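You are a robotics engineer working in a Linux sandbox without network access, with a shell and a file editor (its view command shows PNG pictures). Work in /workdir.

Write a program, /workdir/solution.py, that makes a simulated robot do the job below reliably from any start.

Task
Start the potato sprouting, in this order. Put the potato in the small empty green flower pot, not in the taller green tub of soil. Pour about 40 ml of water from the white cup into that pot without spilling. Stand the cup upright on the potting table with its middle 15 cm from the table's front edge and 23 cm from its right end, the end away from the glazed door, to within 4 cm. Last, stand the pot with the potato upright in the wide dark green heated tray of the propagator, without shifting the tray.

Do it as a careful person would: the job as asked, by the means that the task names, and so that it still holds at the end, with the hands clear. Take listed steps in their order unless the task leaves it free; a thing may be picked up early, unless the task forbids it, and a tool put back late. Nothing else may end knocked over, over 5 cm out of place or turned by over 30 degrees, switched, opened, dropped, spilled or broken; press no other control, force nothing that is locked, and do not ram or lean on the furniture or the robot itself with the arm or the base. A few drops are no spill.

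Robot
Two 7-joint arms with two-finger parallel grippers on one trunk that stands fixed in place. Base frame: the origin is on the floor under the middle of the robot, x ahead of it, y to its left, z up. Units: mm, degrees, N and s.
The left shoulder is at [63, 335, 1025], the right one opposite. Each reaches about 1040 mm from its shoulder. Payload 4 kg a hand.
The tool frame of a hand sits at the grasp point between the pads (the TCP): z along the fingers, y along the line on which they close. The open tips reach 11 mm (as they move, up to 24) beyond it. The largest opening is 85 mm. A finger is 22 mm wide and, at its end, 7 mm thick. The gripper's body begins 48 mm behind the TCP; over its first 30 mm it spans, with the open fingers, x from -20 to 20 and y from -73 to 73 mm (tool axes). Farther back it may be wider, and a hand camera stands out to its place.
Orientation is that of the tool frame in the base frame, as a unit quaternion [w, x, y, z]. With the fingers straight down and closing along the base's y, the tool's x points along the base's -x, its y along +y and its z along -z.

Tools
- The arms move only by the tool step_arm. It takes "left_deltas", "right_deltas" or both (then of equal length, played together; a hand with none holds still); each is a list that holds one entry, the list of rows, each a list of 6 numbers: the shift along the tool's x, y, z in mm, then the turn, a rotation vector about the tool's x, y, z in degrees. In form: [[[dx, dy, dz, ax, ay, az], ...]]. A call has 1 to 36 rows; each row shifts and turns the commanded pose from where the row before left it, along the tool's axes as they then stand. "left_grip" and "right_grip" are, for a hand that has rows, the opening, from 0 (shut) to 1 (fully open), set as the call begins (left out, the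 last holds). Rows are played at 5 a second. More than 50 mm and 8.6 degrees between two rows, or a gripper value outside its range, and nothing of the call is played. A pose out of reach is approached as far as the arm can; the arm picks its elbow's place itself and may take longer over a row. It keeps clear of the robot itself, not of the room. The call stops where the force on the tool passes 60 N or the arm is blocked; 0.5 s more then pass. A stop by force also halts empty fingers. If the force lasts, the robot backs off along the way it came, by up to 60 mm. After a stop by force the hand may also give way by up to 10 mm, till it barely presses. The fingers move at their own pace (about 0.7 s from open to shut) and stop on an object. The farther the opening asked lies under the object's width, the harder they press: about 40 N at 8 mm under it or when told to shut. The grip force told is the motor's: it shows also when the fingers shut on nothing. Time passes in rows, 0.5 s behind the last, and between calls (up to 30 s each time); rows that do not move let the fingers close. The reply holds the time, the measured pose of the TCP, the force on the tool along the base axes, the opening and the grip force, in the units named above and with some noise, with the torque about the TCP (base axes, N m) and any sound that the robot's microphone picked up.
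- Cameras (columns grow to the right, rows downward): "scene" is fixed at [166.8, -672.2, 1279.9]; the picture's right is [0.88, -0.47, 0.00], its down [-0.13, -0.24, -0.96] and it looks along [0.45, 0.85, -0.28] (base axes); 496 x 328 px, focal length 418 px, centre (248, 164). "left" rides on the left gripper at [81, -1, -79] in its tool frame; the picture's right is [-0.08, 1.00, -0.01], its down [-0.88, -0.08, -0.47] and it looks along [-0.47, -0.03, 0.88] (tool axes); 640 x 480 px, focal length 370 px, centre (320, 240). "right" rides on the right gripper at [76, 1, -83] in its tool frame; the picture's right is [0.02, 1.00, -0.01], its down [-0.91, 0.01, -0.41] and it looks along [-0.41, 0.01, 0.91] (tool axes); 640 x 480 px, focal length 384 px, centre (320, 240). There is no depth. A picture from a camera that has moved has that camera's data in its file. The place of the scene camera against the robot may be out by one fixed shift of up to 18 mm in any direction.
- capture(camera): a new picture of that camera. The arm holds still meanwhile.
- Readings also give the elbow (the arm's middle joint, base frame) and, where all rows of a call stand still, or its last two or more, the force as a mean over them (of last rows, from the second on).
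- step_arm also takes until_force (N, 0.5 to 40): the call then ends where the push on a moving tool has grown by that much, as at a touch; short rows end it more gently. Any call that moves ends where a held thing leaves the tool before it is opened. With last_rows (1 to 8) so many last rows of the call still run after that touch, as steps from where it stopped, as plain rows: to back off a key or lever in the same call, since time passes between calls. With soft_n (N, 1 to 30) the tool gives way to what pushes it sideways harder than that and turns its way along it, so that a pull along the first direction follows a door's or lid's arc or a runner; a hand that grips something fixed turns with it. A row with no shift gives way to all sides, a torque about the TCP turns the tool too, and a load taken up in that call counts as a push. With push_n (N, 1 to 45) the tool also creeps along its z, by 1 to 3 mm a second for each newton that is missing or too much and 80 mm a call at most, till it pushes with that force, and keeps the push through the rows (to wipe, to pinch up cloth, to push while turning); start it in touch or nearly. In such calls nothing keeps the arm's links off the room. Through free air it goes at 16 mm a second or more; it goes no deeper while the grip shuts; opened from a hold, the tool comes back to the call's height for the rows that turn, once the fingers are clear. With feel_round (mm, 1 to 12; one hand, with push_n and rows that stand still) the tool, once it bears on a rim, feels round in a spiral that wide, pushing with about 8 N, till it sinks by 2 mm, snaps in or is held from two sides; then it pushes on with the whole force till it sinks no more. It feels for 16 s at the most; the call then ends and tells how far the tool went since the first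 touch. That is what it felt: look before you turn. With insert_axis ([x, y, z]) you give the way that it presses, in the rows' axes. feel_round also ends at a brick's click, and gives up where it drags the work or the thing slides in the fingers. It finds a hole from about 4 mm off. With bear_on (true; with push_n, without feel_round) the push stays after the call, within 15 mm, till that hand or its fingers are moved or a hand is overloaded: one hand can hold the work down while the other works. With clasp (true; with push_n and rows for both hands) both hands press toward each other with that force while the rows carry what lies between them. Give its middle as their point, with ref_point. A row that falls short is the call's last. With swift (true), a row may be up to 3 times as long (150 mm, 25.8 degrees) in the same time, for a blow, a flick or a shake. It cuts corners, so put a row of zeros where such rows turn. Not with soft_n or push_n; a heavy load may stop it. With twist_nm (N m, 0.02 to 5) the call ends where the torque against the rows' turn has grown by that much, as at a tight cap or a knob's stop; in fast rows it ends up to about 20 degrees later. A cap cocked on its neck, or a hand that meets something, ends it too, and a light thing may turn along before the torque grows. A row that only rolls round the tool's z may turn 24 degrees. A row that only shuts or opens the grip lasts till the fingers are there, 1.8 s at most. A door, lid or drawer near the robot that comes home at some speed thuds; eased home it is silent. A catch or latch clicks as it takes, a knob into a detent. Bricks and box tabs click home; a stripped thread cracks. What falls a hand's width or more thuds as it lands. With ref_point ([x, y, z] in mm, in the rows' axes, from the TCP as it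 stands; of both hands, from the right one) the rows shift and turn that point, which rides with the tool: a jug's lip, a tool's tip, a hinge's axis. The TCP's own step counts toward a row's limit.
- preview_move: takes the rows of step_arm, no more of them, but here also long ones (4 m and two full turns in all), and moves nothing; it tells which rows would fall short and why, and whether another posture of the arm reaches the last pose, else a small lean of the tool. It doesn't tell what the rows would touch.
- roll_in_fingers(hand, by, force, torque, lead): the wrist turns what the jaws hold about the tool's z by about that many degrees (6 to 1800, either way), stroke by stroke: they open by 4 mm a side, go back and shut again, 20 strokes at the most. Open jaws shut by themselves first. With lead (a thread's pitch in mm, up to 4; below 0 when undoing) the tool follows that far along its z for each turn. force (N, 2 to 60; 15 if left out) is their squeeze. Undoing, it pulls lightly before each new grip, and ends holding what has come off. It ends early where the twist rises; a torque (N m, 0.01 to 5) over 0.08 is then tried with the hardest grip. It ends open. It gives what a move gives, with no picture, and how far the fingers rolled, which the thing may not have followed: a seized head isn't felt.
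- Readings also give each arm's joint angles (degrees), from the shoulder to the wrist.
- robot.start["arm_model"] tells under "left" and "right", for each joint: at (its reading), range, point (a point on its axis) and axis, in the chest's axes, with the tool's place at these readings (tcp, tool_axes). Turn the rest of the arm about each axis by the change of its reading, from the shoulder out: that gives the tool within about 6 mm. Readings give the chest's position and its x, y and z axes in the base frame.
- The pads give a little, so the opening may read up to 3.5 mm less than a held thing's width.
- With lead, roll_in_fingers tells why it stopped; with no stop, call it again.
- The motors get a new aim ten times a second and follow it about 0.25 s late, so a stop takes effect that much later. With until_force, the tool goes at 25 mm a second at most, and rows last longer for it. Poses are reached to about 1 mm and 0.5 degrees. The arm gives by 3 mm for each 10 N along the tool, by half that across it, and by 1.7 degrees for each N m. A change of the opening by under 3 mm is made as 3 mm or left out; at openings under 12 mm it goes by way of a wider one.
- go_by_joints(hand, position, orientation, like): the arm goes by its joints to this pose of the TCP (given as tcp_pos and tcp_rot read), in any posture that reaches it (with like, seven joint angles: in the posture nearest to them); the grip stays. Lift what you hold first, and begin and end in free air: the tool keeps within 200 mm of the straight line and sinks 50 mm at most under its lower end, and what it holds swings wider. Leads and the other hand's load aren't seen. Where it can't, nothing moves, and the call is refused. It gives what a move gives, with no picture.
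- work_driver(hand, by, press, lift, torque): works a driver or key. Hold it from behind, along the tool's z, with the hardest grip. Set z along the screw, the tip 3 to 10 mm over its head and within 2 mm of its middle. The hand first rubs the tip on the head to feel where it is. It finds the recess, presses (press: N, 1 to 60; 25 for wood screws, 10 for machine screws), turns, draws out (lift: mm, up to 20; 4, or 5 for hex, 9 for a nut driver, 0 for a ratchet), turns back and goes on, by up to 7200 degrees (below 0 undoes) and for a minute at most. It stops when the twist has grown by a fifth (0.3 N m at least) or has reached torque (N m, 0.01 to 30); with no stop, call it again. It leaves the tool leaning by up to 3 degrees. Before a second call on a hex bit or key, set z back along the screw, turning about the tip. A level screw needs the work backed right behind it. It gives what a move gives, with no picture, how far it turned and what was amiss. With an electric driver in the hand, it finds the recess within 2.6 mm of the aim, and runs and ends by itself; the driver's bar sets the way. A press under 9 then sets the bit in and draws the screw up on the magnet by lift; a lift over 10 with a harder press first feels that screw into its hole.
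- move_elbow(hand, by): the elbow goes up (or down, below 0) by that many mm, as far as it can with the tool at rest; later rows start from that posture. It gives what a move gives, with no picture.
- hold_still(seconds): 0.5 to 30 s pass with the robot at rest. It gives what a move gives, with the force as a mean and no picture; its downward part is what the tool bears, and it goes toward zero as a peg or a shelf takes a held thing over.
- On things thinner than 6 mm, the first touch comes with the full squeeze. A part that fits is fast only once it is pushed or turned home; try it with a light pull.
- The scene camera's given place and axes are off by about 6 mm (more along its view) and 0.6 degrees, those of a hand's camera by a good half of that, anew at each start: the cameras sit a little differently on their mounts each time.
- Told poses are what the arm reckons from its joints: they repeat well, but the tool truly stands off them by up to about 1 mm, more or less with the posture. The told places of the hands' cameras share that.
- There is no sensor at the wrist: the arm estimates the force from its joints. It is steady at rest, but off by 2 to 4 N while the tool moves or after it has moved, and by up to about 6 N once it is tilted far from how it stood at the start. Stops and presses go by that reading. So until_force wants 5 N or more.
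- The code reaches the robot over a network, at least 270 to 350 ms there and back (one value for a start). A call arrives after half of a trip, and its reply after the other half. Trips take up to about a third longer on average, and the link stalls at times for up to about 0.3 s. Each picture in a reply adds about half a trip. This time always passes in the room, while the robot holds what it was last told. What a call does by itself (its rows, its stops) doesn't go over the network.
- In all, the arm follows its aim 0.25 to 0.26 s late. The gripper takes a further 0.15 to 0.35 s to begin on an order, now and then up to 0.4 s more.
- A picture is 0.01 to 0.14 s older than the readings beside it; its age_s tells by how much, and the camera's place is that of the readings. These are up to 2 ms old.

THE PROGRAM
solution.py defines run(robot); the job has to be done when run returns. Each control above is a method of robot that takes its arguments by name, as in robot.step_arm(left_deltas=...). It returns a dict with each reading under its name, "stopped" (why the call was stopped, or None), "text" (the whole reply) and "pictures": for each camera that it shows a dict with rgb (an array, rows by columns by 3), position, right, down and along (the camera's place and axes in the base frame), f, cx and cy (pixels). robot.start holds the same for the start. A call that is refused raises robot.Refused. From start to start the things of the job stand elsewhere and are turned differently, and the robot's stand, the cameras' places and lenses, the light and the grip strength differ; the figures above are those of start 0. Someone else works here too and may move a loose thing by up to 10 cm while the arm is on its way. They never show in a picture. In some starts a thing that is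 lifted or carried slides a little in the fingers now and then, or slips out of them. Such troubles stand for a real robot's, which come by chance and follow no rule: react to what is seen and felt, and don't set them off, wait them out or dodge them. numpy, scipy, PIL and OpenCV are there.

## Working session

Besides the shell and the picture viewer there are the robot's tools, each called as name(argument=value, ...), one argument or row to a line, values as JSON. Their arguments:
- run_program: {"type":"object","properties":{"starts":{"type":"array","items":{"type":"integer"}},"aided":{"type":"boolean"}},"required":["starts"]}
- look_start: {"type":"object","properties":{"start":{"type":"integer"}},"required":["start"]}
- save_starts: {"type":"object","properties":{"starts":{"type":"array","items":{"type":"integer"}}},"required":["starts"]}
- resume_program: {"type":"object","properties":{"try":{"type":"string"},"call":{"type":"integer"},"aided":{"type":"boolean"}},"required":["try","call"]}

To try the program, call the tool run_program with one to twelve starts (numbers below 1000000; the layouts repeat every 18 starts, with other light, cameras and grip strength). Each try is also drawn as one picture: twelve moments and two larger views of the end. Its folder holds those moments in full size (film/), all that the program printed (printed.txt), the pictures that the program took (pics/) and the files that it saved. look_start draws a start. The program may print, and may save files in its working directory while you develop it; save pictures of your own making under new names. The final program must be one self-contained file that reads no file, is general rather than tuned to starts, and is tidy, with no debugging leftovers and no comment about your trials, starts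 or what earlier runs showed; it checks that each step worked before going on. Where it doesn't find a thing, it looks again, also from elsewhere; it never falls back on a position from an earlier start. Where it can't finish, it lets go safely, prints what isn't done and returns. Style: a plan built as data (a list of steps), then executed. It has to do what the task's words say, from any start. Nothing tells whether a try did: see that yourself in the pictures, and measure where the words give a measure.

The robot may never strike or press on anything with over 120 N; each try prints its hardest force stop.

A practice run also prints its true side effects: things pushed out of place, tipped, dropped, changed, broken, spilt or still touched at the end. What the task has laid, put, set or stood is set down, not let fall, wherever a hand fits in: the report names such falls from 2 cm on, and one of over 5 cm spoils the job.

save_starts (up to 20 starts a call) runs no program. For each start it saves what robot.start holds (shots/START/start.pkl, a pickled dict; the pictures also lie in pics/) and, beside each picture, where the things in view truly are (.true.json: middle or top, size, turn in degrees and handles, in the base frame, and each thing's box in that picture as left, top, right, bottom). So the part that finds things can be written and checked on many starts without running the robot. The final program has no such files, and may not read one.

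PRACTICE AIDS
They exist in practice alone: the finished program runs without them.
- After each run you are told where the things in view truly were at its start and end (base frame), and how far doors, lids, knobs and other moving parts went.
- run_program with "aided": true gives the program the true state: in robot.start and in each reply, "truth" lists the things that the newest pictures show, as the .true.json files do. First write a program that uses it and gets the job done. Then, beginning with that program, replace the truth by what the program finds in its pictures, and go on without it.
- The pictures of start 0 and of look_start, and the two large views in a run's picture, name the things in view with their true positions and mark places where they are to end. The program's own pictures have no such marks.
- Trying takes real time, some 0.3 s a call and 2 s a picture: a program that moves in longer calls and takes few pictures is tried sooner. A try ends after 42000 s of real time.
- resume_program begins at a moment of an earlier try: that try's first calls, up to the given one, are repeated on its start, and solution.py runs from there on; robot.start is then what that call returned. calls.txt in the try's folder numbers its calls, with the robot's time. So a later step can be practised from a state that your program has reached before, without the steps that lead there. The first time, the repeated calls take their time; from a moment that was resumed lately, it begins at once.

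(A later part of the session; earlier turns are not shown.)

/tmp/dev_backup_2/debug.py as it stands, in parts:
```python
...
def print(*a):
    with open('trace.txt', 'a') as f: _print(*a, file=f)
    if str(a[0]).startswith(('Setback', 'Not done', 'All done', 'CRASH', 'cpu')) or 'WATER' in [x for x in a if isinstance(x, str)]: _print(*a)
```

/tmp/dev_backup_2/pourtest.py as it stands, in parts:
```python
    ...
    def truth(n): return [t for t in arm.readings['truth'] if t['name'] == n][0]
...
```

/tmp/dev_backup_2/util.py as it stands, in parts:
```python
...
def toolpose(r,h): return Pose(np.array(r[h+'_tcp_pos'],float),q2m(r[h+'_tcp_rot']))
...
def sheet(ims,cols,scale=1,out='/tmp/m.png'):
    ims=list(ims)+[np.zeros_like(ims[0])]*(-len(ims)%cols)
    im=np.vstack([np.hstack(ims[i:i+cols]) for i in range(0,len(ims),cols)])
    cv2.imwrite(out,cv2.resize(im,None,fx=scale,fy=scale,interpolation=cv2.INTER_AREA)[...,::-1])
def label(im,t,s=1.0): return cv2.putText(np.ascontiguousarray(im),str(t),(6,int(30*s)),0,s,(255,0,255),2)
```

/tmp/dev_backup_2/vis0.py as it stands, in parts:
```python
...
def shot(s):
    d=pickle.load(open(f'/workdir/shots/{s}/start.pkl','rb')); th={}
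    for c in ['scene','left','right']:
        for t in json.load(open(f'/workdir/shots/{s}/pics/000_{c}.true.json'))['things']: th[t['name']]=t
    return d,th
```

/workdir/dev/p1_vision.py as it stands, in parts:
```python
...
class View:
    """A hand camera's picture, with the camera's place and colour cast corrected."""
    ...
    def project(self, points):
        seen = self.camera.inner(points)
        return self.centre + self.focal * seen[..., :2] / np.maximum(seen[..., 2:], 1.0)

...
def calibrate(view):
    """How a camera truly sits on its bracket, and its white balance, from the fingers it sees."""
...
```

```bash
cd /workdir; cat dev/p3_job.py
```

```text
# ---------------------------------------------------------------- the bench

BENCH_HEIGHT = 900.0   # a first guess, from which the cameras measure the true height
LOOSE = (POTATO, POT, CUP)
LOOKOUTS = ((480, 200, 18), (480, -50, 18), (440, -160, -25), (400, 60, 0))   # x, y, heading for the left hand


class Bench:
    """What is known of the table and the things on it, and how to look and move among them."""

    def __init__(self, arms):
        self.arms, self.height, self.corner_view, self.corner, self.things = arms, BENCH_HEIGHT, None, None, {}
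        self.water = []   # the ml in the cup, each time it was gauged
        self.pours = 0

    def standing(self):
        """The kinds of the known things that are in neither hand."""
        return [kind for kind in self.things if not any(arm.load and arm.load.kind is kind for arm in self.arms)]

    def obstacles(self, ignoring):
        fittings = [Thing(kind, self.things[TRAY].pose) for kind in FITTINGS if TRAY in self.things]
        hands = [body for arm in self.arms if arm not in ignoring for body in arm.bodies()]
        return [self.things[kind] for kind in self.standing() if kind not in (*ignoring, TRAY)] + fittings + hands

    def clearance(self, arm, poses, opening=None, ignoring=()):
        """The least room that the hand and its load have at any of these poses, up to 30 mm."""
        hand = hand_points(opening or arm.opening)
        room = min(30.0, 3 * (min(pose.outer(hand)[:, 2].min() for pose in poses) - self.height))
        if arm.load:
            hand = np.vstack([hand, arm.load.points])
        points = np.vstack([pose.outer(hand) for pose in poses])
        for thing in self.obstacles([arm, *ignoring]):
            close = ((points > thing.points.min(0) - 30) & (points < thing.points.max(0) + 30)).all(1)
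            if close.any():
                room = min(room, thing.gap(points[close]))
        return room

    def route(self, arm, goal):
        """The lowest way to a pose that keeps clear of things."""
        start, ways = arm.aim, []
        swings_round = np.linalg.norm(turn_vector(start.axes.T @ goal.axes)) > 90
        for rise in (None, 0, 25, 48, 75, 105, 140):
            top = max(start.at[2], goal.at[2]) + (rise or 0)
            first, last = (pose if rise is None else pose.shifted((top - pose.at[2]) * UP) for pose in (start, goal))
            ways.append([first, arm.halfway(first, last), last, goal] if swings_round else [first, last, goal])
        rooms = [self.clearance(arm, [start, *subdivide(start, way, 15, 10)]) for way in ways]
        enough = min(max(rooms) - 2, 16 if arm.load else 28)
        return next(way for way, room in zip(ways, rooms) if room >= enough)

    def travel(self, arm, goal):
        mm, degrees = (15, 4) if arm.load else (35, 8)
        arm.move(*self.route(arm, goal), mm=mm, degrees=degrees)
        arm.raise_elbow()

    def easiest(self, arm, options):
        """Of (cost, way) pairs, the cheapest way that the arm can get to and follow."""
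        for _, way in sorted(options, key=lambda option: option[0])[:12]:
            if arm.can_follow(self.route(arm, way[0]) + way[1:]):
                return way
        raise Setback(f"the {arm.side} arm has no clear way there")

    def look(self, arm):
        """A view from this hand with its load left out; a load that has slid is found afresh."""
        view = arm.view()
        if arm.load:
            held = arm.carried()
            seen = fit(held, [view], [12, 12, 12, 0, 0, 0, 0])
            if seen.match > 0.6 and np.linalg.norm(seen.at - held.at) > 1.5 * held.kind.slack:
                arm.hold(fit(seen, [view], [6, 6, 6, 3, 3, 3, 0]))
            view.cover(arm.carried().points)
        return view

    def candidates(self, view, kind, near, within):
        poses = guesses(view, kind, np.r_[near[:2], self.height], within)
        return [pose for pose in poses if self.corner.inner(pose.at)[:2].min() > 0]

    def notice(self, view, kind, within):
        """Tell whether the view shows this thing within so far of its last place, and note where."""
        last, thing = self.things.get(kind), None
        if last:
            thing = best_of(view, kind, [last.pose], lenient=not within)
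        if within and not (thing and thing.match > 0.85):
            poses = self.candidates(view, kind, (last or view.tool).at, within)
            thing = best_of(view, kind, poses + [thing.pose] if thing else poses)
        if thing:
            self.things[kind] = thing
        return thing is not None

    def still_there(self, view, thing):
        return self.notice(view, thing.kind, 0) and apart(self.things[thing.kind].at, thing.at) < 8

    def sees(self, arm, kind, within=130):
        """Look for a thing from where the hand is, and keep track of the loose things round it."""
        view = self.look(arm)
        for other in self.standing():
            if other is not kind and other in LOOSE and view.shows(self.things[other].points) > 0.8:
                self.notice(view, other, 130)
        return self.notice(view, kind, within)

    def lookouts(self, arm):
        """Poses from which a hand overlooks the table; a cup or pot in it stays upright."""
        lean = hand_angles(arm.aim)[1] if arm.load and arm.load.kind is not POTATO else 37
        return [hand_pose([x, y * arm.outward, self.height + 300], heading * arm.outward, lean)
                for x, y, heading in LOOKOUTS]

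    def search(self, arm, kind):
        last = self.things.get(kind, arm.aim)
        for pose in sorted(self.lookouts(arm), key=lambda pose: apart(pose.at, last.at)):
            self.travel(arm, pose)
            if self.sees(arm, kind, within=440):
                return
        raise Setback(f"the {kind.name} is nowhere to be seen on the table")

    def find(self, arm, kind):
        if not self.sees(arm, kind):
            self.search(arm, kind)
        return self.things[kind]

    def close_in(self, arm, kind, pose_for):
        """Bring the hand to the pose that goes with a thing, until it sees the thing still there."""
        for _ in range(5):
            expected = self.things[kind]
            self.travel(arm, pose_for(self, arm, expected))
            if not self.sees(arm, kind):
                self.search(arm, kind)
            elif apart(self.things[kind].at, expected.at) < 12:
                return self.things[kind]
        raise Setback(f"the {kind.name} is not where it seemed to be")


def crowding(room):
    """The cost of having only so much room."""
    return ((30 - room) / 16) ** 4


# ---------------------------------------------------------------- looking round

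def rest(bench, arm):
    """Wait high over the arm's own end of the table."""
    bench.travel(arm, hand_pose([470, 410 * arm.outward, bench.height + 320], 0, 15))


def limber_up(bench, arm):
    if abs(arm.reading("joint angles")[2]) > 70 and not arm.load:
        rest(bench, arm)
        arm.unwind()


def view_corner(bench, arm):
    """Keep a view of the table's front right corner."""
    rest(bench, arm)
    for pose in [arm.aim.shifted(by) for by in ([0, 0, 0], [30, 100, 0], [-70, -40, 0])]:
        bench.travel(arm, pose)
        bench.corner_view = arm.view()
        bench.corner = table_corner(bench.corner_view, bench.height)
        if bench.corner:
            return


def corner_seen(bench, arm):
    return bench.corner is not None


def over_pot(bench, arm, pot):
    heading = heading_of(pot.at - arm.shoulder)
    return hand_pose(pot.at + 150 * UP - 35 * towards(heading), heading, 25)


def measure_height(bench, arm):
    """Find how high the table is from two close views of the pot, side by side."""
    bench.search(arm, POT)
    pot = bench.close_in(arm, POT, over_pot)
    middle, views = arm.aim, []
    for side in (-50, 50):
        bench.travel(arm, middle.shifted(side * middle.axes[:, 1]))
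        views.append(arm.view())
    pot = fit(pot, views, [30, 30, 60, 0, 0, 0, 0.2])
    if pot.match < 0.7 or abs(pot.at[2] - BENCH_HEIGHT) > 30:
        raise Setback("the two views of the pot do not agree")
    bench.height, bench.things = pot.at[2], {POT: pot}
    bench.corner = table_corner(bench.corner_view, bench.height) or bench.corner


def height_known(bench, arm):
    return bench.height != BENCH_HEIGHT and bench.corner.at[2] == bench.height


def survey(bench, arm):
    """Look over the table from one place after another, until all that the job needs is found."""
    views, middle = [], bench.things[POT].at + [80, 100, 0]
    for pose in bench.lookouts(arm):
        bench.travel(arm, pose)
        views.append(arm.view())
        if len(views) < 2:
            continue
        for kind in (POTATO, CUP, TRAY, CLAY_POT, TUB):
            seen = [best_of(view, kind, bench.candidates(view, kind, middle, 360)) for view in views]
            rated = [(likeness(view, it) * view.shows(it.points), it) for view, it in zip(views, seen) if it]
            if rated:
                bench.things[kind] = max(rated, key=lambda pair: pair[0])[1]
        if all_found(bench, arm):
            return


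def all_found(bench, arm):
    return all(kind in bench.things for kind in (*LOOSE, TRAY))


# ---------------------------------------------------------------- taking and standing things

@dataclass
class Hold:
    """How to grip a kind of thing: at which share of its height, how far beyond the TCP, and leaning how."""
    share: float
    beyond: float
    width: float
    leans: tuple
    opening: float = FULLY_OPEN

    def pose(self, thing, heading, lean):
        return backed(hand_pose(thing.on_axis(self.share), heading, lean), self.beyond)


HOLDS = {POTATO: Hold(0.5, 20, 51, (27, 15, 0, -15), opening=74),
         CUP: Hold(0.48, 10, 63, (50, 44)),
         POT: Hold(0.61, 9, 74, (42, 34, 26))}
STAND_OFF = 80.0


def approach_to(bench, arm, thing):
    """The pose from which the hand best goes straight in on a thing."""
    hold, options = HOLDS[thing.kind], []
    for askew, lean in product(range(0, 360, 15), hold.leans):
        grasp = hold.pose(thing, heading_of(thing.pose.axes[:, 0]) + askew, lean)
        way = [backed(grasp, STAND_OFF), backed(grasp, 30), grasp]
        cost = max(map(arm.strain, way)) + (hold.leans[0] - lean) / 30
        if thing.kind is POTATO:
            cost += 4 * np.sin(np.radians(askew)) ** 2
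        else:
            cost += (arm.bearing(grasp)[1] / 90) ** 2
        room = bench.clearance(arm, way, hold.opening, ignoring=[thing.kind]) if cost < 8 else 0
        if room > 2:
            options.append((cost + crowding(room), way))
    return bench.easiest(arm, options)[0]


def seize(bench, arm, kind, hold, approach):
    """Go in on a thing with an eye on it, and shut the fingers on it."""
    limber_up(bench, arm)
    arm.grip(hold.opening)
    thing = bench.close_in(arm, kind, approach)
    for short in (40, 0):
        grasp = hold.pose(thing, *hand_angles(arm.aim))
        arm.move(backed(grasp, short + 25), backed(grasp, short))
        if not bench.still_there(arm.view(), thing):
            raise Setback(f"the {kind.name} is not in front of the fingers")
        thing = bench.things[kind]
    arm.grip(hold.width * thing.size - 7)
    if not arm.squeezing:
        raise Setback(f"the fingers did not get hold of the {kind.name}")
    bench.notice(arm.view(), kind, 0)


def take(bench, arm, kind):
    """Grip a thing and lift it a little, unless the hand has it already."""
    if not arm.load:
        seize(bench, arm, kind, HOLDS[kind], approach_to)
        arm.hold(bench.things[kind])
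        arm.move(arm.aim.shifted(20 * UP), mm=6)
        bench.look(arm)


def has_hold(bench, arm):
    return arm.squeezing


def upright_at(arm, foot, heading):
    """The hand's pose that has its load upright with its foot at a point."""
    axes = hand_pose(foot, heading, hand_angles(arm.aim)[1]).axes
    axes = swing(axes @ arm.load.pose.axes[:, 2], UP) @ axes
    return Pose(foot - axes @ arm.load.pose.at, axes)


def draw_back(bench, arm):
    """Open an empty hand and take it away from the things on the table."""
    if not arm.load:
        arm.grip(FULLY_OPEN)
        if arm.aim.at[2] < bench.height + 130:
            arm.move(backed(arm.aim, STAND_OFF + 10))


def let_settle(arm, vessel):
    """Keep hold of a vessel until what is in it has stopped sloshing, which could walk it off its place."""
    views = [arm.view()]
    for _ in range(25):
        arm.call("hold_still", seconds=3.0)
        views.append(arm.view())
        if len(views) > 7 and all(stirring(view, views[-1], vessel) < 1e9 for view in views[-3:-1]):
            return


def load_stands(bench, arm, foot):
    """Whether the load rests upright, with the hand not pressing on it."""
    arm.call("hold_still", seconds=0.5)
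    pressing = arm.reading("mean force")[2] > 12
    bench.look(arm)
    return not pressing and arm.carried().pose.tilt < 7 and abs(arm.carried().at[2] - foot[2]) < 7


def set_down(bench, arm, foot):
    """Carry the load to above a point, lower it until it stands, and let go."""
    options = []
    for heading in range(-90, 91, 15):
        pose = upright_at(arm, foot, heading)
        way = [pose.shifted(20 * UP), pose, backed(pose, STAND_OFF + 10)]
        room = bench.clearance(arm, way[:2], FULLY_OPEN)
        options.append((max(map(arm.strain, way)) + (arm.bearing(pose)[1] / 90) ** 2 + crowding(room), way))
    above = bench.easiest(arm, options)[0]
    bench.travel(arm, above)
    bench.look(arm)
    for _ in range(3):
        pose = upright_at(arm, foot, hand_angles(above)[0])
        arm.move(pose.shifted(12 * UP), mm=8)
        arm.lower_onto(pose)
        if load_stands(bench, arm, foot):
            break
    let_settle(arm, arm.carried())
    bench.things[arm.load.kind], arm.load = replace(arm.load, pose=Pose(foot)), None
    draw_back(bench, arm)


def cup_place(bench):
    return bench.corner.outer([CUP_FROM_FRONT, CUP_FROM_RIGHT, 0])


def tray_floor(bench):
    return bench.things[TRAY].at + 4 * UP


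def stand(bench, arm, place):
    set_down(bench, arm, place(bench))


def stands_at(bench, arm, kind, place, within):
    return not arm.load and apart(bench.find(arm, kind).at, place(bench)) < within


# ---------------------------------------------------------------- potting

def in_mouth(arm, pot, axes):
    """The hand's pose that has the potato in the pot's mouth and the fingertips just above the rim."""
    potato = axes @ arm.load.on_axis(0.5)
    tips = (hand_points(arm.opening) @ axes.T)[:, 2].min()
    return Pose(pot.on_axis(1) - [potato[0], potato[1], tips - 0.5], axes)


def above_mouth(bench, arm, pot):
    """A pose above the pot with the potato's length sloping, so that it slides in and does not jam."""
    options = []
    for heading, lean in product(range(-120, 91, 15), range(-15, 16, 5)):
        pose = in_mouth(arm, pot, hand_pose(pot.at, heading, lean).axes)
        way = [pose.shifted(50 * UP), pose]
        slope = np.degrees(np.arcsin(abs(arm.carried(pose).pose.axes[2, 0])))
        cost = arm.strain(pose) + (arm.bearing(pose)[1] / 90) ** 2 + abs(lean) / 20 + max(25 - slope, 0) / 15
        if cost < 5:
            options.append((cost + crowding(bench.clearance(arm, way, ignoring=[POT])), way))
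    return bench.easiest(arm, options)[0]


def put_in_pot(bench, arm):
    pot = bench.close_in(arm, POT, above_mouth)
    pose = in_mouth(arm, pot, arm.aim.axes)
    arm.move(pose.shifted(30 * UP), pose.shifted(12 * UP), mm=8)
    arm.play([pose], 1.5, 2.0, until_force=6)
    if not bench.still_there(bench.look(arm), pot):
        arm.move(pose.shifted(50 * UP))
        raise Setback("the pot is not under the potato")
    bench.things[POTATO], arm.load = replace(arm.load, pose=pot.pose), None
    arm.grip(arm.opening + 5)
    arm.grip(arm.opening - 8)
    arm.move(arm.aim.shifted(60 * UP), mm=10)


def potted(bench, arm):
    """Look down into the pot for the potato."""
    if arm.load:
        return False
    pot = bench.close_in(arm, POT, over_pot)
    if not holds_potato(arm.view(), pot):
        return False
    bench.things.pop(POTATO, None)
    return True


def potted_in_tray(bench, arm):
    return stands_at(bench, arm, POT, tray_floor, 60) and holds_potato(arm.view(), bench.things[POT])


# ---------------------------------------------------------------- pouring

# The pot is light and skitters when water runs into it, so one hand steadies it from the side, lying
# nearly level. The headings of the two hands are set against the direction in which the cup is tipped.
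STEADYING = Hold(0.63, 9, 74, (80,))
STEADYING_HEADING, POURING_HEADING = 102.0, -48.0
LIP_SHORT = 17.0   # of the pot's middle, so that the water does not splash off the potato's top
READY_TILT = 15.0  # with which the cup comes to the pot and leaves it
MENISCUS = 3.0     # the further tilt that it takes to make water run over the lip
CRAMPED = 8.0      # the cost from which a place is no good for pouring


def pouring_pose(arm, pot, direction, tilt):
    """The hand's pose that has the cup tipped in a direction, with its lip low over the pot's mouth."""
    cup, ahead = arm.load, towards(direction)
    upright = upright_at(arm, -cup.radius * ahead - cup.height * UP, direction + POURING_HEADING)
    rise = min(6 + pot.radius / np.tan(np.radians(tilt + 4)), cup.height + 25)
    return Pose(pot.on_axis(1) - LIP_SHORT * ahead + rise * UP, turn(tilt * np.cross(UP, ahead))) @ upright


def pouring_way(arm, pot, direction):
    """From holding the cup upright beside the pot, where the camera sees into both, to tipping it far."""
    aside = upright_at(arm, pot.on_axis(1) + 25 * UP + 95 * towards(direction + 120), direction - 75)
    return [aside] + [pouring_pose(arm, pot, direction, tilt) for tilt in (READY_TILT, 35, 55, 80)]


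def steadying_way(pot, direction):
    grasp = STEADYING.pose(pot, direction + STEADYING_HEADING, STEADYING.leans[0])
    return [backed(grasp, STAND_OFF), grasp]


def pouring_directions(bench, pourer, pot):
    """The directions of tipping, each after its cost to both arms, with the cheapest first."""
    def cost(direction):
        ways = {pourer: pouring_way(pourer, pot, direction), pourer.other: steadying_way(pot, direction)}
        return sum(max(map(arm.strain, way)) + crowding(bench.clearance(arm, way, ignoring=[POT, arm.other]))
                   for arm, way in ways.items())

    return sorted((cost(direction), direction) for direction in range(-40, 21, 4))


def beside_pot(bench, arm, pot):
    return pouring_way(arm, pot, pouring_directions(bench, arm, pot)[0][1])[0]


def level_with_pot(bench, arm, pot):
    directions = pouring_directions(bench, arm.other, pot)
    return bench.easiest(arm, [(cost, steadying_way(pot, to)) for cost, to in directions if cost < CRAMPED])[0]


def before_tray(bench):
    return bench.things[TRAY].pose.outer([-245, 0, 0])


def bring_cup(bench, arm):
    bench.close_in(arm, POT, beside_pot)


def make_room(bench, arm):
    """Move the pot into the open if it stands where the two hands cannot both get at it."""
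    if arm.load or pouring_directions(bench, arm.other, bench.things[POT])[0][0] >= CRAMPED:
        take(bench, arm, POT)
        stand(bench, arm, before_tray)


def steady(bench, arm):
    seize(bench, arm, POT, STEADYING, level_with_pot)


def let_go(bench, arm):
    let_settle(arm, bench.things[POT])
    draw_back(bench, arm)


def pot_stands_free(bench, arm):
    return not arm.squeezing and bench.find(arm, POT) is not None


def pour(bench, arm):
    """Tip the cup until it can keep no more than should stay in it; gauge it before and after."""
    pot, direction = bench.things[POT], hand_angles(arm.other.aim)[0] - STEADYING_HEADING

    def tip(first, last, rows):
        shares = (1 - np.cos(np.linspace(0, np.pi, rows + 1))) / 2
        arm.move(*[pouring_pose(arm, pot, direction, first + share * (last - first)) for share in shares],
                 mm=20, degrees=8)

    def read_gauge():
        arm.move(pouring_way(arm, pot, direction)[0], mm=10)
        bench.look(arm)
        ml, cup = gauge(arm.view(), arm.carried())
        if cup.pose.tilt > 2.5:
            arm.hold(cup)
        return ml

    bench.travel(arm, pouring_way(arm, pot, direction)[0])
    ml = read_gauge()
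    if not ml:
        raise Setback("no water is to be seen in the cup")
    bench.water.append(ml)
    if not arm.other.squeezing:
        raise Setback("the pot is no longer held")
    if not watered(bench, arm):
        brink = tilt_that_leaves(ml, arm.load) - 5
        steepest = tilt_that_leaves(bench.water[0] - WATER_ML, arm.load) + MENISCUS + 1.5 * bench.pours
        bench.pours += 1
        arm.move(pouring_pose(arm, pot, direction, READY_TILT), mm=10)
        tip(READY_TILT, brink, 18)
        tip(brink, steepest, int(steepest - brink))
        arm.call("hold_still", seconds=1.0)
        tip(steepest, READY_TILT, 18)
        bench.water.append(read_gauge())


def watered(bench, arm):
    return bool(bench.water) and bench.water[0] - bench.water[-1] > WATER_ML - 5


# ---------------------------------------------------------------- the plan

@dataclass
class Step:
    """Actions, and the check that they worked; each is a function of bench and arm, with further arguments."""
    title: str
    hand: str
    actions: list
    check: tuple
    then_rest: bool = False


WATER_ML, CUP_FROM_FRONT, CUP_FROM_RIGHT = 40.0, 150.0, 230.0
ATTEMPTS = 5

PLAN = [
    Step("find the table's front right corner", "right", [(view_corner,)], (corner_seen,), then_rest=True),
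    Step("measure the table's height", "left", [(measure_height,)], (height_known,)),
    Step("find the things on the table", "left", [(survey,)], (all_found,)),
    Step("put the potato in the pot", "left", [(take, POTATO), (put_in_pot,)], (potted,)),
    Step("bring the cup to the pot", "left", [(take, CUP), (bring_cup,)], (has_hold,)),
    Step("steady the pot", "right", [(make_room,), (steady,)], (has_hold,)),
    Step("pour the water into the pot", "left", [(take, CUP), (pour,)], (watered,)),
    Step("let go of the pot", "right", [(let_go,)], (pot_stands_free,), then_rest=True),
    Step("stand the cup at its place", "left", [(take, CUP), (stand, cup_place)], (stands_at, CUP, cup_place, 12),
         then_rest=True),
    Step("stand the pot in the tray", "right", [(take, POT), (stand, tray_floor)], (potted_in_tray,), then_rest=True),
]


def attempt(bench, arm, *actions):
    """Do some actions and give the last one's result; after a setback, free the hand and give None."""
    try:
        return [action(bench, arm, *arguments) for action, *arguments in actions][-1]
    except Setback as setback:
        print(f"Setback: {setback}.")
        with suppress(Setback):
            draw_back(bench, arm)
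        return None


def carry_out(step, bench, arm):
    for _ in range(ATTEMPTS):
        attempt(bench, arm, *step.actions)
        if attempt(bench, arm, step.check):
            if step.then_rest:
                attempt(bench, arm, (rest,))
            return True
    return False


def give_up(bench):
    """Take the hands out of the way, after putting back whatever they still carry."""
    for arm in sorted(bench.arms, key=lambda arm: arm.load is not None):
        if arm.load:
            attempt(bench, arm, (set_down, bench.things[arm.load.kind].at))
        if not arm.load:
            attempt(bench, arm, (draw_back,), (rest,))


def run(robot):
    readings = dict(robot.start)
    left, right = Arm(robot, "left", readings), Arm(robot, "right", readings)
    left.other, right.other = right, left
    bench = Bench([left, right])
    for number, step in enumerate(PLAN):
        if not carry_out(step, bench, left if step.hand == "left" else right):
            give_up(bench)
            print("Not done:", "; ".join(later.title for later in PLAN[number:]))
            return
        print("Done:", step.title)
```

```bash
cd /workdir; cat dev/debug.py dev/util.py; echo ------; cat /tmp/g.py; echo -----; cat /tmp/e.py; echo ----; cat dev/calm.py dev/show.py dev/tr.py; ls; ls runs 2>/dev/null | tail -30; nproc
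```

```text
# ======== development only
import pickle, time, traceback
_run = run
_NOTES = []; _W = []; _Z = []
class _Recorder:
    def __init__(self, robot):
        self._r, self.start, self.Refused, self.log, self.clock = robot, robot.start, robot.Refused, [('start', robot.start)], 0
    def __getattr__(self, name):
        def call(**k):
            t0 = time.time(); rep = getattr(self._r, name)(**k); rep['real'] = time.time() - t0
            self.log.append((name, dict(rep, args=k))); self.clock = rep.get('clock', self.clock)
            extra = [l for l in rep['text'].split('\n') if l and not l.startswith(('left', 'right', 'chest', 'clock'))]
            if name == 'preview_move':
                if 'every row is in reach' not in rep['text']: print('   preview:', rep['text'][:110].replace('\n', ' '))
            elif name != 'capture' and extra: print('   #%d' % (len(self.log) - 1), str(extra)[:200])
            return rep
        return call
def _wrap(owner, name, show):
    f = getattr(owner, name) if isinstance(owner, type) else owner[name]
    def g(*a, **k):
        out = f(*a, **k); show(out, *a, **k); return out
    if isinstance(owner, type): setattr(owner, name, g)
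    else: owner[name] = g
def _n(v): return np.round(v, 1).tolist()
def run(robot):
    rec = _Recorder(robot)
    def tag(): return '#%d t%.0f' % (len(rec.log) - 1, rec.clock)
    def keep(what, t): _NOTES.append((len(rec.log) - 1, what, t and (t.kind.name, t.at, t.pose.axes, t.size, t.match)))
    def noticed(out, b, v, kind, within):
        t = b.things[kind] if out else None; keep('notice', t)
        print(tag(), 'see', kind.name, t and (_n(t.at), round(float(t.size), 3), round(t.match, 2), round(stands_out(v, t))))
    def looked(out, b, arm):
        if arm.load:
            t = arm.carried(); keep('load', t); print(tag(), 'load', _n(arm.load.on_axis(.5)), _n(arm.load.pose.axes[:, 2] * 57.3), round(t.match, 2), 'w', arm.opening, arm.reading('gripper_force'))
    _wrap(Bench, 'notice', noticed); _wrap(Bench, 'look', looked)
    _wrap(Bench, 'travel', lambda out, b, arm, goal: print(tag(), 'at', arm.side, np.round(goal.at).tolist(), np.round(hand_angles(goal)).tolist(), 'J', np.round(arm.reading('joint angles')).astype(int).tolist(), 'E', round(arm.reading('elbow')[2])))
    _wrap(globals(), 'gauge', lambda out, v, c: (keep('water', c), _W.append(round(float(out[0]), 1)), print(tag(), 'water', round(out[0], 1), 'tilt', round(c.pose.tilt, 1), round(out[1].pose.tilt, 1))))
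    _wrap(globals(), 'table_corner', lambda out, v, h: print(tag(), 'corner', out and (_n(out.at), _n(heading_of(out.axes[:, 0])))))
    _wrap(Arm, 'lower_onto', lambda out, arm, pose: print(tag(), 'touch at', _n(arm.pose.at[2] - pose.at[2])))
    _wrap(globals(), 'let_settle', lambda out, arm, v: keep('settle', v))
    def traced(f):
        def g(b, arm, *a):
            print(tag(), '==', f.__name__); f(b, arm, *a)
            if f.__name__ == 'survey':
                _Z.append(round(float(b.height), 1))
                for t in b.things.values(): keep('survey', t); print('   ', t.kind.name, _n(t.at), round(heading_of(t.pose.axes[:, 0])), round(t.size, 3), round(t.match, 2))
        return g
    for step in PLAN:
        step.actions[:] = [(traced(a[0]), *a[1:]) for a in step.actions]
    try:
        _run(rec)
    except Exception:
        print('CRASH', traceback.format_exc())
    finally:
        print('cpu', round(time.process_time()), tag(), 'water', _W, 'z', _Z)
        pickle.dump([(t, {k: ({c: dict(p) for c, p in v.items()} if k == 'pictures' else v) for k, v in r.items()}) for t, r in rec.log], open('log.pkl', 'wb'))
        pickle.dump(_NOTES, open('notes.pkl', 'wb'))
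_print = print
def print(*a):
    with open('trace.txt', 'a') as f: _print(*a, file=f)
    if str(a[0]).startswith(('Setback', 'Not done', 'All done', 'CRASH', 'cpu')) or 'WATER' in [x for x in a if isinstance(x, str)]: _print(*a)
import sys; sys.path.insert(0,'/workdir/dev')
import pickle, json, numpy as np, cv2, glob
from p1_vision import *
from vis0 import shot, q2m
from mont import mont
np.set_printoptions(suppress=True,precision=2,linewidth=170)
def toolpose(r,h): return Pose(np.array(r[h+'_tcp_pos'],float),q2m(r[h+'_tcp_rot']))
def views_of(L):
    cal={};last={};out=[]
    for i,(tag,r) in enumerate(L):
        last.update(r)
        for h,p in r.get('pictures',{}).items():
            if h=='scene': continue
            a=(p,toolpose(last,h),last[h+'_gripper_width'])
            if h not in cal: cal[h]=calibrate(View(*a))
            v=View(*a,*cal[h]); v.tag=tag; v.i=i; v.hand=h; v.truth={t['name']:t for t in r.get('truth') or []}; v.clock=last['clock']; out.append(v)
    return out
def run_views(run):
    return views_of(pickle.load(open(glob.glob(f'/workdir/runs/{run}*/log.pkl')[0],'rb')))
def draw(v,things,im=None):
    im=np.clip(v.rgb,0,255).astype('uint8').copy() if im is None else im
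    for t in things:
        w,n=outline(v,t)
        for u in v.project(w@t.points):
            if abs(u).max()<2000: cv2.circle(im,tuple((u*16).round().astype(int).tolist()),12,(255,0,255),-1,cv2.LINE_AA,4)
    return im

KINDS={k.name:k for k in (POTATO,POT,CUP,TRAY,CLAY_POT,TUB)}
def notes(run):
    N=pickle.load(open(glob.glob(f'/workdir/runs/{run}*/notes.pkl')[0],'rb'))
    return [(i,w,t and Thing(KINDS[t[0]],Pose(t[1],t[2]),t[3],t[4])) for i,w,t in N]
def sheet(ims,cols,scale=1,out='/tmp/m.png'):
    ims=list(ims)+[np.zeros_like(ims[0])]*(-len(ims)%cols)
    im=np.vstack([np.hstack(ims[i:i+cols]) for i in range(0,len(ims),cols)])
    cv2.imwrite(out,cv2.resize(im,None,fx=scale,fy=scale,interpolation=cv2.INTER_AREA)[...,::-1])
def label(im,t,s=1.0): return cv2.putText(np.ascontiguousarray(im),str(t),(6,int(30*s)),0,s,(255,0,255),2)
------
import sys; sys.path.insert(0,'/workdir/dev')
from util import *
import collections
F={'g-r':(green,.03),'log30':(lambda r,g,b:80*np.log((g+30)/(r+30)),.03),'log60':(lambda r,g,b:120*np.log((g+60)/(r+60)),.03),'log60fix':(lambda r,g,b:120*np.log((g+60)/(r+60)),0)}
res=collections.defaultdict(list)
for run in sorted(glob.glob('/workdir/runs/03[45]*')):
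    run=run.split('/')[-1]; V=run_views(run); N=notes(run)
    idx={i for i,w,t in N if w=='notice' and t and t.kind is POT}|({61} if run=='035_start16' else set())
    z=[t for i,w,t in N if w=='survey'][0].at[2]
    if run=='034_start9': z=895
    for v in V:
        if v.i in idx and 'nursery pot' in v.truth:
            c=np.array(v.truth['nursery pot']['centre']); tray=c[0]>650
            cat='tray' if tray else 'level' if hand_angles(v.tool)[1]>70 else 'far' if v.tool.at[2]>1150 else 'near'+v.hand
            for n,(f,lw) in F.items():
                POT.colour=f; t=fit(Thing(POT,Pose(np.r_[c[:2]+[2,-2],z+4*tray]),1.0 if lw else 1.008),[v],[30,30,0,0,0,0,lw])
                res[cat,n].append((t.match,stands_out(v,t),apart(t.at,c),t.size))
for k in sorted(res):
    a=np.array(res[k]); print(k,len(a),'match',np.sort(a[:,0])[:3],'contrast',np.sort(a[:,1])[:3],'err',a[:,2].mean().round(2),a[:,2].max().round(1),'size',np.median(a[:,3]).round(3))
-----
import sys; sys.path.insert(0,'/workdir/dev')
from util import *
V=[v for v in run_views('038_start22') if v.i in (12,14,16,18,6)]; ims=[]
for v in V:
    G=guesses(v,POTATO,np.array([585,130,903.2]),360); T=[fit(Thing(POTATO,p),[v],[30,30,0,0,0,60,.03]) for p in G+[Pose(np.array([514,247,903.2]),turn(66*UP))]]
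    print(v.i,v.rgb.mean((0,1)),[(np.round(t.at[:2]).tolist(),round(t.match,2),round(stands_out(v,t))) for t in T]); ims.append(draw(v,T))
    t=T[-1]; w,n=outline(v,t); px=v.project(w@t.points); st=n*max(2,3.75*v.pixels_per_mm(t.at)); I,O=(np.array([sample(p,px+k*st) for p in cv2.split(v.rgb)]) for k in(-1,1)); print('  ',np.median(I,1),np.median(O,1),np.median(-np.diff(np.log(I+2),axis=0),axis=1),np.quantile(yellow(*I)-yellow(*O),[.1,.25,.5]))
sheet([ims[1],ims[4]],2)
----
import sys; sys.path.insert(0,'/workdir/dev')
from util import *
for run in sorted(sum([glob.glob(f'/workdir/runs/{a}*') for a in sys.argv[1:]],[])):
    L=pickle.load(open(run+'/log.pkl','rb')); V={v.i:v for v in views_of(L)}; run=run.split('/')[-1]
    rate=lambda j:round(L[j][1]['real']/max(L[j][1]['clock']-next(L[k][1]['clock'] for k in range(j-1,-1,-1) if 'clock' in L[k][1]),.1))
    for i,w,t in notes(run):
        if w!='settle' or t.kind is CUP: continue
        I=[i]
        while L[I[0]-1][0]=='hold_still' and L[I[0]-1][1]['args']['seconds']>2: I.insert(0,I[0]-2)
        print(run[4:],i,'real',[rate(j-1) for j in I[1:]],'then',[rate(j) for j in range(i+1,min(i+5,len(L))) if L[j][0]=='step_arm'],'stir',[round(1000*stirring(V[a],V[b],t)) for a,b in zip(I,I[1:])])
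import sys; sys.path.insert(0,'/workdir/dev')
from util import *
cols,scale=int(sys.argv[1]),float(sys.argv[2]); ims=[]
for a in sys.argv[3:]:
    run,idx=a.split(':'); V=run_views(run); N=notes(run)
    for i in idx.split(','):
        v=next(v for v in V if v.i>=int(i)); ims.append(label(draw(v,[t for j,w,t in N if j==v.i and t]),v.i))
sheet(ims,cols,scale)
import sys; sys.path.insert(0,'/workdir/dev')
from util import *
L=pickle.load(open(glob.glob(f'/workdir/runs/{sys.argv[1]}*/log.pkl')[0],'rb'))
last={}; R={}
for i,(t,r) in enumerate(L):
    R.update(r)
    for o in r.get('truth') or []:
        if o['name'] in ('potato','nursery pot','degreaser cup','clay pot') and (len(sys.argv)<3 or o['name'].endswith(tuple(sys.argv[2:]))):
            c=np.r_[o['centre'],o['tilt']]
            if o['name'] not in last or abs(c-last[o['name']]).max()>2.5: print(i,t[:4],R['clock'],o['name'][-6:],c,o['yaw'],'L',np.round(R['left_tcp_pos']),'R',np.round(R['right_tcp_pos'])); last[o['name']]=c
dev
pics
runs
shots
solution.py
start0
030_start4
031_start4
032_start4
033_start4
034_start5
034_start8
034_start9
035_start10
035_start11
035_start12
035_start13
035_start14
035_start15
035_start16
035_start17
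036_start15
037_start1
037_start11
037_start13
037_start14
037_start3
037_start7
038_start15
038_start18
038_start19
038_start20
038_start21
038_start22
038_start24
038_start25
2
```

```bash
cd /workdir; python /tmp/e.py
```

```text
6 [78.63 74.28 60.49] [([470.0, 99.0], 0.29, 0), ([726.0, 196.0], 0.45, 3), ([456.0, -132.0], 0.44, 0), ([462.0, -40.0], 0.29, -1), ([513.0, 246.0], 0.56, 0)]
   [14.59 13.69 12.4 ] [12.13 11.91 10.78] [0.25 0.34] [-2.96 -0.43  3.71]
12 [96.57 91.62 83.12] [([600.0, 436.0], 0.37, 0), ([879.0, 168.0], 0.42, 2), ([770.0, 419.0], 0.31, 2), ([463.0, 83.0], 0.25, 0), ([512.0, 245.0], 0.86, 5)]
   [122.48  98.4   63.62] [84.14 67.01 44.82] [0.25 0.46] [2.09 5.02 7.02]
14 [83.93 77.74 63.99] [([635.0, 452.0], 0.51, 0), ([831.0, 182.0], 0.35, -1), ([457.0, -9.0], 0.33, 0), ([460.0, 90.0], 0.27, -1), ([511.0, 242.0], 0.86, 5)]
   [106.54  79.54  52.67] [70.   53.92 34.11] [0.26 0.42] [3.72 4.98 6.85]
16 [77.55 74.66 59.08] [([504.0, 42.0], 0.67, 0), ([455.0, -40.0], 0.3, 0), ([730.0, 203.0], 0.33, 2), ([517.0, 130.0], 0.2, 1), ([514.0, 247.0], 0.0, 0)]
   [0. 0. 0.] [0. 0. 0.] [0. 0.] [0. 0. 0.]
18 [91.28 84.73 72.31] [([745.0, 402.0], 0.37, -1), ([602.0, 468.0], 0.42, 0), ([456.0, 58.0], 0.36, 0), ([450.0, 3.0], 0.44, -1), ([511.0, 245.0], 0.97, 7)]
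   [127.33  99.38  65.24] [86.82 68.57 47.04] [0.25 0.42] [2.6  6.18 8.06]
```

View /tmp/m.png

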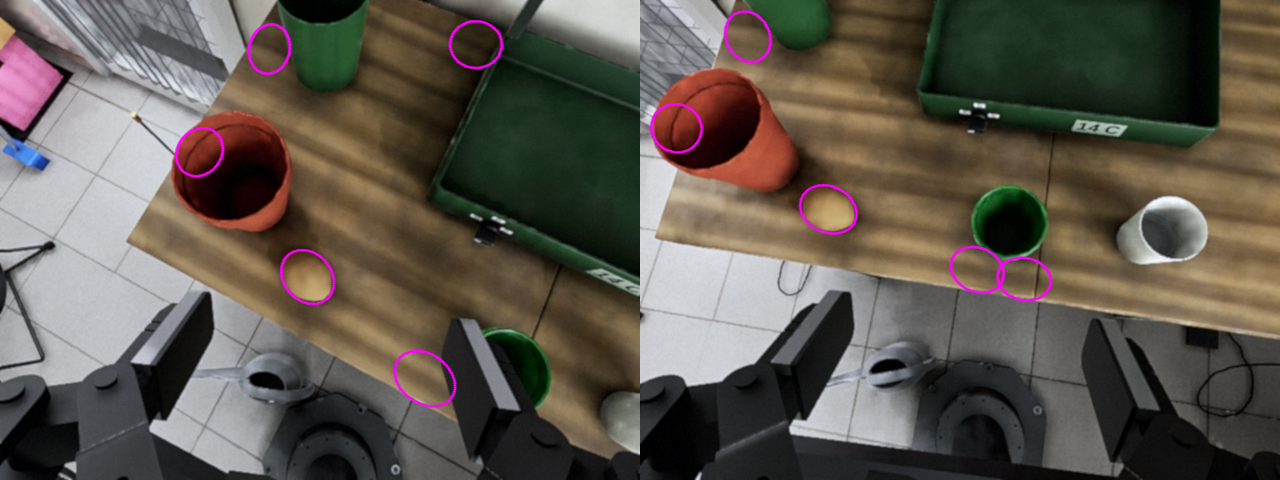

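save_starts(
  starts=[200,201,202,203,204,205,206,207,208,209,210,211,212,213,214,215,216,217,218,219],
)

```text
shots/200: start.pkl, pics/000_scene.true.json, pics/000_right.true.json, pics/000_left.true.json
shots/201: start.pkl, pics/000_scene.true.json, pics/000_right.true.json, pics/000_left.true.json
shots/202: start.pkl, pics/000_scene.true.json, pics/000_right.true.json, pics/000_left.true.json
shots/203: start.pkl, pics/000_scene.true.json, pics/000_right.true.json, pics/000_left.true.json
shots/204: start.pkl, pics/000_scene.true.json, pics/000_right.true.json, pics/000_left.true.json
shots/205: start.pkl, pics/000_scene.true.json, pics/000_right.true.json, pics/000_left.true.json
shots/206: start.pkl, pics/000_scene.true.json, pics/000_right.true.json, pics/000_left.true.json
shots/207: start.pkl, pics/000_scene.true.json, pics/000_right.true.json, pics/000_left.true.json
shots/208: start.pkl, pics/000_scene.true.json, pics/000_right.true.json, pics/000_left.true.json
shots/209: start.pkl, pics/000_scene.true.json, pics/000_right.true.json, pics/000_left.true.json
shots/210: start.pkl, pics/000_scene.true.json, pics/000_right.true.json, pics/000_left.true.json
shots/211: start.pkl, pics/000_scene.true.json, pics/000_right.true.json, pics/000_left.true.json
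shots/212: start.pkl, pics/000_scene.true.json, pics/000_right.true.json, pics/000_left.true.json
shots/213: start.pkl, pics/000_scene.true.json, pics/000_right.true.json, pics/000_left.true.json
shots/214: start.pkl, pics/000_scene.true.json, pics/000_right.true.json, pics/000_left.true.json
shots/215: start.pkl, pics/000_scene.true.json, pics/000_right.true.json, pics/000_left.true.json
shots/216: start.pkl, pics/000_scene.true.json, pics/000_right.true.json, pics/000_left.true.json
shots/217: start.pkl, pics/000_scene.true.json, pics/000_right.true.json, pics/000_left.true.json
shots/218: start.pkl, pics/000_scene.true.json, pics/000_right.true.json, pics/000_left.true.json
shots/219: start.pkl, pics/000_scene.true.json, pics/000_right.true.json, pics/000_left.true.json
```

save_starts(
  starts=[220,221,222,223,224,225,226,227,228,229,230,231,232,233,234,235,236,237,238,239],
)

```text
shots/220: start.pkl, pics/000_scene.true.json, pics/000_right.true.json, pics/000_left.true.json
shots/221: start.pkl, pics/000_scene.true.json, pics/000_right.true.json, pics/000_left.true.json
shots/222: start.pkl, pics/000_scene.true.json, pics/000_right.true.json, pics/000_left.true.json
shots/223: start.pkl, pics/000_scene.true.json, pics/000_right.true.json, pics/000_left.true.json
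shots/224: start.pkl, pics/000_scene.true.json, pics/000_right.true.json, pics/000_left.true.json
shots/225: start.pkl, pics/000_scene.true.json, pics/000_right.true.json, pics/000_left.true.json
shots/226: start.pkl, pics/000_scene.true.json, pics/000_right.true.json, pics/000_left.true.json
shots/227: start.pkl, pics/000_scene.true.json, pics/000_right.true.json, pics/000_left.true.json
shots/228: start.pkl, pics/000_scene.true.json, pics/000_right.true.json, pics/000_left.true.json
shots/229: start.pkl, pics/000_scene.true.json, pics/000_right.true.json, pics/000_left.true.json
shots/230: start.pkl, pics/000_scene.true.json, pics/000_right.true.json, pics/000_left.true.json
shots/231: start.pkl, pics/000_scene.true.json, pics/000_right.true.json, pics/000_left.true.json
shots/232: start.pkl, pics/000_scene.true.json, pics/000_right.true.json, pics/000_left.true.json
shots/233: start.pkl, pics/000_scene.true.json, pics/000_right.true.json, pics/000_left.true.json
shots/234: start.pkl, pics/000_scene.true.json, pics/000_right.true.json, pics/000_left.true.json
shots/235: start.pkl, pics/000_scene.true.json, pics/000_right.true.json, pics/000_left.true.json
shots/236: start.pkl, pics/000_scene.true.json, pics/000_right.true.json, pics/000_left.true.json
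shots/237: start.pkl, pics/000_scene.true.json, pics/000_right.true.json, pics/000_left.true.json
shots/238: start.pkl, pics/000_scene.true.json, pics/000_right.true.json, pics/000_left.true.json
shots/239: start.pkl, pics/000_scene.true.json, pics/000_right.true.json, pics/000_left.true.json
```

save_starts(
  starts=[240,241,242,243,244,245,246,247,248,249,250,251,252,253,254,255,256,257,258,259],
)

```text
shots/240: start.pkl, pics/000_scene.true.json, pics/000_right.true.json, pics/000_left.true.json
shots/241: start.pkl, pics/000_scene.true.json, pics/000_right.true.json, pics/000_left.true.json
shots/242: start.pkl, pics/000_scene.true.json, pics/000_right.true.json, pics/000_left.true.json
shots/243: start.pkl, pics/000_scene.true.json, pics/000_right.true.json, pics/000_left.true.json
shots/244: start.pkl, pics/000_scene.true.json, pics/000_right.true.json, pics/000_left.true.json
shots/245: start.pkl, pics/000_scene.true.json, pics/000_right.true.json, pics/000_left.true.json
shots/246: start.pkl, pics/000_scene.true.json, pics/000_right.true.json, pics/000_left.true.json
shots/247: start.pkl, pics/000_scene.true.json, pics/000_right.true.json, pics/000_left.true.json
shots/248: start.pkl, pics/000_scene.true.json, pics/000_right.true.json, pics/000_left.true.json
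shots/249: start.pkl, pics/000_scene.true.json, pics/000_right.true.json, pics/000_left.true.json
shots/250: start.pkl, pics/000_scene.true.json, pics/000_right.true.json, pics/000_left.true.json
shots/251: start.pkl, pics/000_scene.true.json, pics/000_right.true.json, pics/000_left.true.json
shots/252: start.pkl, pics/000_scene.true.json, pics/000_right.true.json, pics/000_left.true.json
shots/253: start.pkl, pics/000_scene.true.json, pics/000_right.true.json, pics/000_left.true.json
shots/254: start.pkl, pics/000_scene.true.json, pics/000_right.true.json, pics/000_left.true.json
shots/255: start.pkl, pics/000_scene.true.json, pics/000_right.true.json, pics/000_left.true.json
shots/256: start.pkl, pics/000_scene.true.json, pics/000_right.true.json, pics/000_left.true.json
shots/257: start.pkl, pics/000_scene.true.json, pics/000_right.true.json, pics/000_left.true.json
shots/258: start.pkl, pics/000_scene.true.json, pics/000_right.true.json, pics/000_left.true.json
shots/259: start.pkl, pics/000_scene.true.json, pics/000_right.true.json, pics/000_left.true.json
```

```bash
cd /workdir; cat dev/vis0.py; ls shots | wc -l; ls shots/22 shots/22/pics; python - <<'E'
import json,glob
for f in glob.glob('/workdir/shots/22/pics/*.true.json'):
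    d=json.load(open(f)); print(f, str(d)[:700])
E
```

```text
import numpy as np, cv2, pickle
from scipy import ndimage as ndi
from scipy.optimize import least_squares
def proj(p,X):
    d=np.asarray(X,float)-p['position']; z=d@p['along']
    return np.stack([p['cx']+p['f']*(d@p['right'])/z,p['cy']+p['f']*(d@p['down'])/z],-1)
def ray(p,uv):
    uv=np.asarray(uv,float)
    return p['along']+((uv[...,0:1]-p['cx'])*p['right']+(uv[...,1:2]-p['cy'])*p['down'])/p['f']
def onz(p,uv,z):
    r=ray(p,uv); return p['position']+r*((z-p['position'][2])/r[...,2:3])
def samp(img,uv):
    return ndi.map_coordinates(img,[uv[...,1]-0.5,uv[...,0]-0.5],order=1,mode='nearest')
def pics(run,cam=None):
    L=pickle.load(open(f'/workdir/runs/{run}/log.pkl','rb'))
    return [dict(p,tag=t,cam=c,rep={k:v for k,v in r.items() if k!='pictures'}) for t,r in L for c,p in r.get('pictures',{}).items() if cam in (None,c)]
from scipy.spatial.transform import Rotation as Rot
import json
def q2m(q): return Rot.from_quat([q[1],q[2],q[3],q[0]]).as_matrix()
def shot(s):
    d=pickle.load(open(f'/workdir/shots/{s}/start.pkl','rb')); th={}
    for c in ['scene','left','right']:
        for t in json.load(open(f'/workdir/shots/{s}/pics/000_{c}.true.json'))['things']: th[t['name']]=t
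    return d,th
96
shots/22:
pics
start.pkl

shots/22/pics:
000_left.json
000_left.png
000_left.true.json
000_right.json
000_right.png
000_right.true.json
000_scene.json
000_scene.png
000_scene.true.json
/workdir/shots/22/pics/000_scene.true.json {'time_s': 0.0, 'things': [{'name': 'potato', 'centre': [514.0, 247.0, 928.0], 'size': [65.0, 53.0, 48.0], 'yaw': -114.0, 'tilt': 3, 'foot_top_z': [902.0, 954.0], 'box': [190, 153, 209, 171]}, {'name': 'nursery pot', 'centre': [506.0, 30.0, 940.0], 'size': [80.0, 80.0, 72.0], 'yaw': 141.0, 'tilt': 0, 'foot_top_z': [904.0, 976.0], 'box': [201, 173, 236, 214]}, {'name': 'degreaser cup', 'centre': [515.0, -138.0, 940.0], 'size': [68.0, 66.0, 70.0], 'yaw': -93.0, 'tilt': 0, 'foot_top_z': [904.0, 975.0], 'box': [231, 209, 265, 256]}, {'name': 'potting table top', 'top': [521.0, -18.0, 904.0], 'size': [600.0, 150.0], 'yaw': -93.0}, {'name': 'propagator tray', 'top': [761.0, -31.0, 908.0], 'size': 
/workdir/shots/22/pics/000_right.true.json {'time_s': 0.0, 'things': [{'name': 'potato', 'centre': [514.0, 247.0, 928.0], 'size': [65.0, 53.0, 48.0], 'yaw': -114.0, 'tilt': 3, 'foot_top_z': [902.0, 954.0]}, {'name': 'nursery pot', 'centre': [506.0, 30.0, 940.0], 'size': [80.0, 80.0, 72.0], 'yaw': 141.0, 'tilt': 0, 'foot_top_z': [904.0, 976.0], 'box': [446, 227, 534, 312]}, {'name': 'degreaser cup', 'centre': [515.0, -138.0, 940.0], 'size': [68.0, 66.0, 70.0], 'yaw': -93.0, 'tilt': 0, 'foot_top_z': [904.0, 975.0], 'box': [299, 238, 362, 317]}, {'name': 'potting table top', 'top': [521.0, -18.0, 904.0], 'size': [600.0, 150.0], 'yaw': -93.0}, {'name': 'propagator tray', 'top': [761.0, -31.0, 908.0], 'size': [330.0, 190.0], 'yaw': -93.0}
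/workdir/shots/22/pics/000_left.true.json {'time_s': 0.0, 'things': [{'name': 'potato', 'centre': [514.0, 247.0, 928.0], 'size': [65.0, 53.0, 48.0], 'yaw': -114.0, 'tilt': 3, 'foot_top_z': [902.0, 954.0], 'box': [374, 292, 426, 337]}, {'name': 'nursery pot', 'centre': [506.0, 30.0, 940.0], 'size': [80.0, 80.0, 72.0], 'yaw': 141.0, 'tilt': 0, 'foot_top_z': [904.0, 976.0], 'box': [180, 262, 255, 341]}, {'name': 'degreaser cup', 'centre': [515.0, -138.0, 940.0], 'size': [68.0, 66.0, 70.0], 'yaw': -93.0, 'tilt': 0, 'foot_top_z': [904.0, 975.0], 'box': [48, 255, 135, 326]}, {'name': 'potting table top', 'top': [521.0, -18.0, 904.0], 'size': [600.0, 150.0], 'yaw': -93.0}, {'name': 'propagator tray', 'top': [761.0, -31.0, 908.0], 'size': [
```

```bash
cd /workdir; cat >> dev/util.py <<'E'
def shot_views(s):
    d,th=shot(s); out={}
    for h in ('left','right'):
        a=(d['pictures'][h],toolpose(d,h),d[h+'_gripper_width'])
        v=View(*a,*calibrate(View(*a))); v.truth=th; v.hand=h; v.i=s; out[h]=v
    return out
E
cat > /tmp/a.py <<'E'
import sys; sys.path.insert(0,'/workdir/dev')
from util import *
import os
S=sorted(int(s) for s in os.listdir('/workdir/shots')); ims=[]; D={}
for s in S:
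    V=shot_views(s); 
    for v in V.values(): v.rgb=v.rgb.astype(np.float16)
    D[s]=V; v=V['left']
    u=v.project(np.array(v.truth['potato']['centre'])).round().astype(int)
    im=np.pad(np.clip(v.rgb,0,255).astype('uint8'),((60,60),(60,60),(0,0)))[u[1]:u[1]+120,u[0]:u[0]+120]
    ims.append(label(im,s,.5) if im.shape==(120,120,3) else np.zeros((120,120,3),'uint8'))
pickle.dump(D,open('/tmp/shots.pkl','wb'))
sheet(ims,12)
E
time python /tmp/a.py
```

```text
real	0m39.136s
user	0m33.514s
sys	0m4.799s
```

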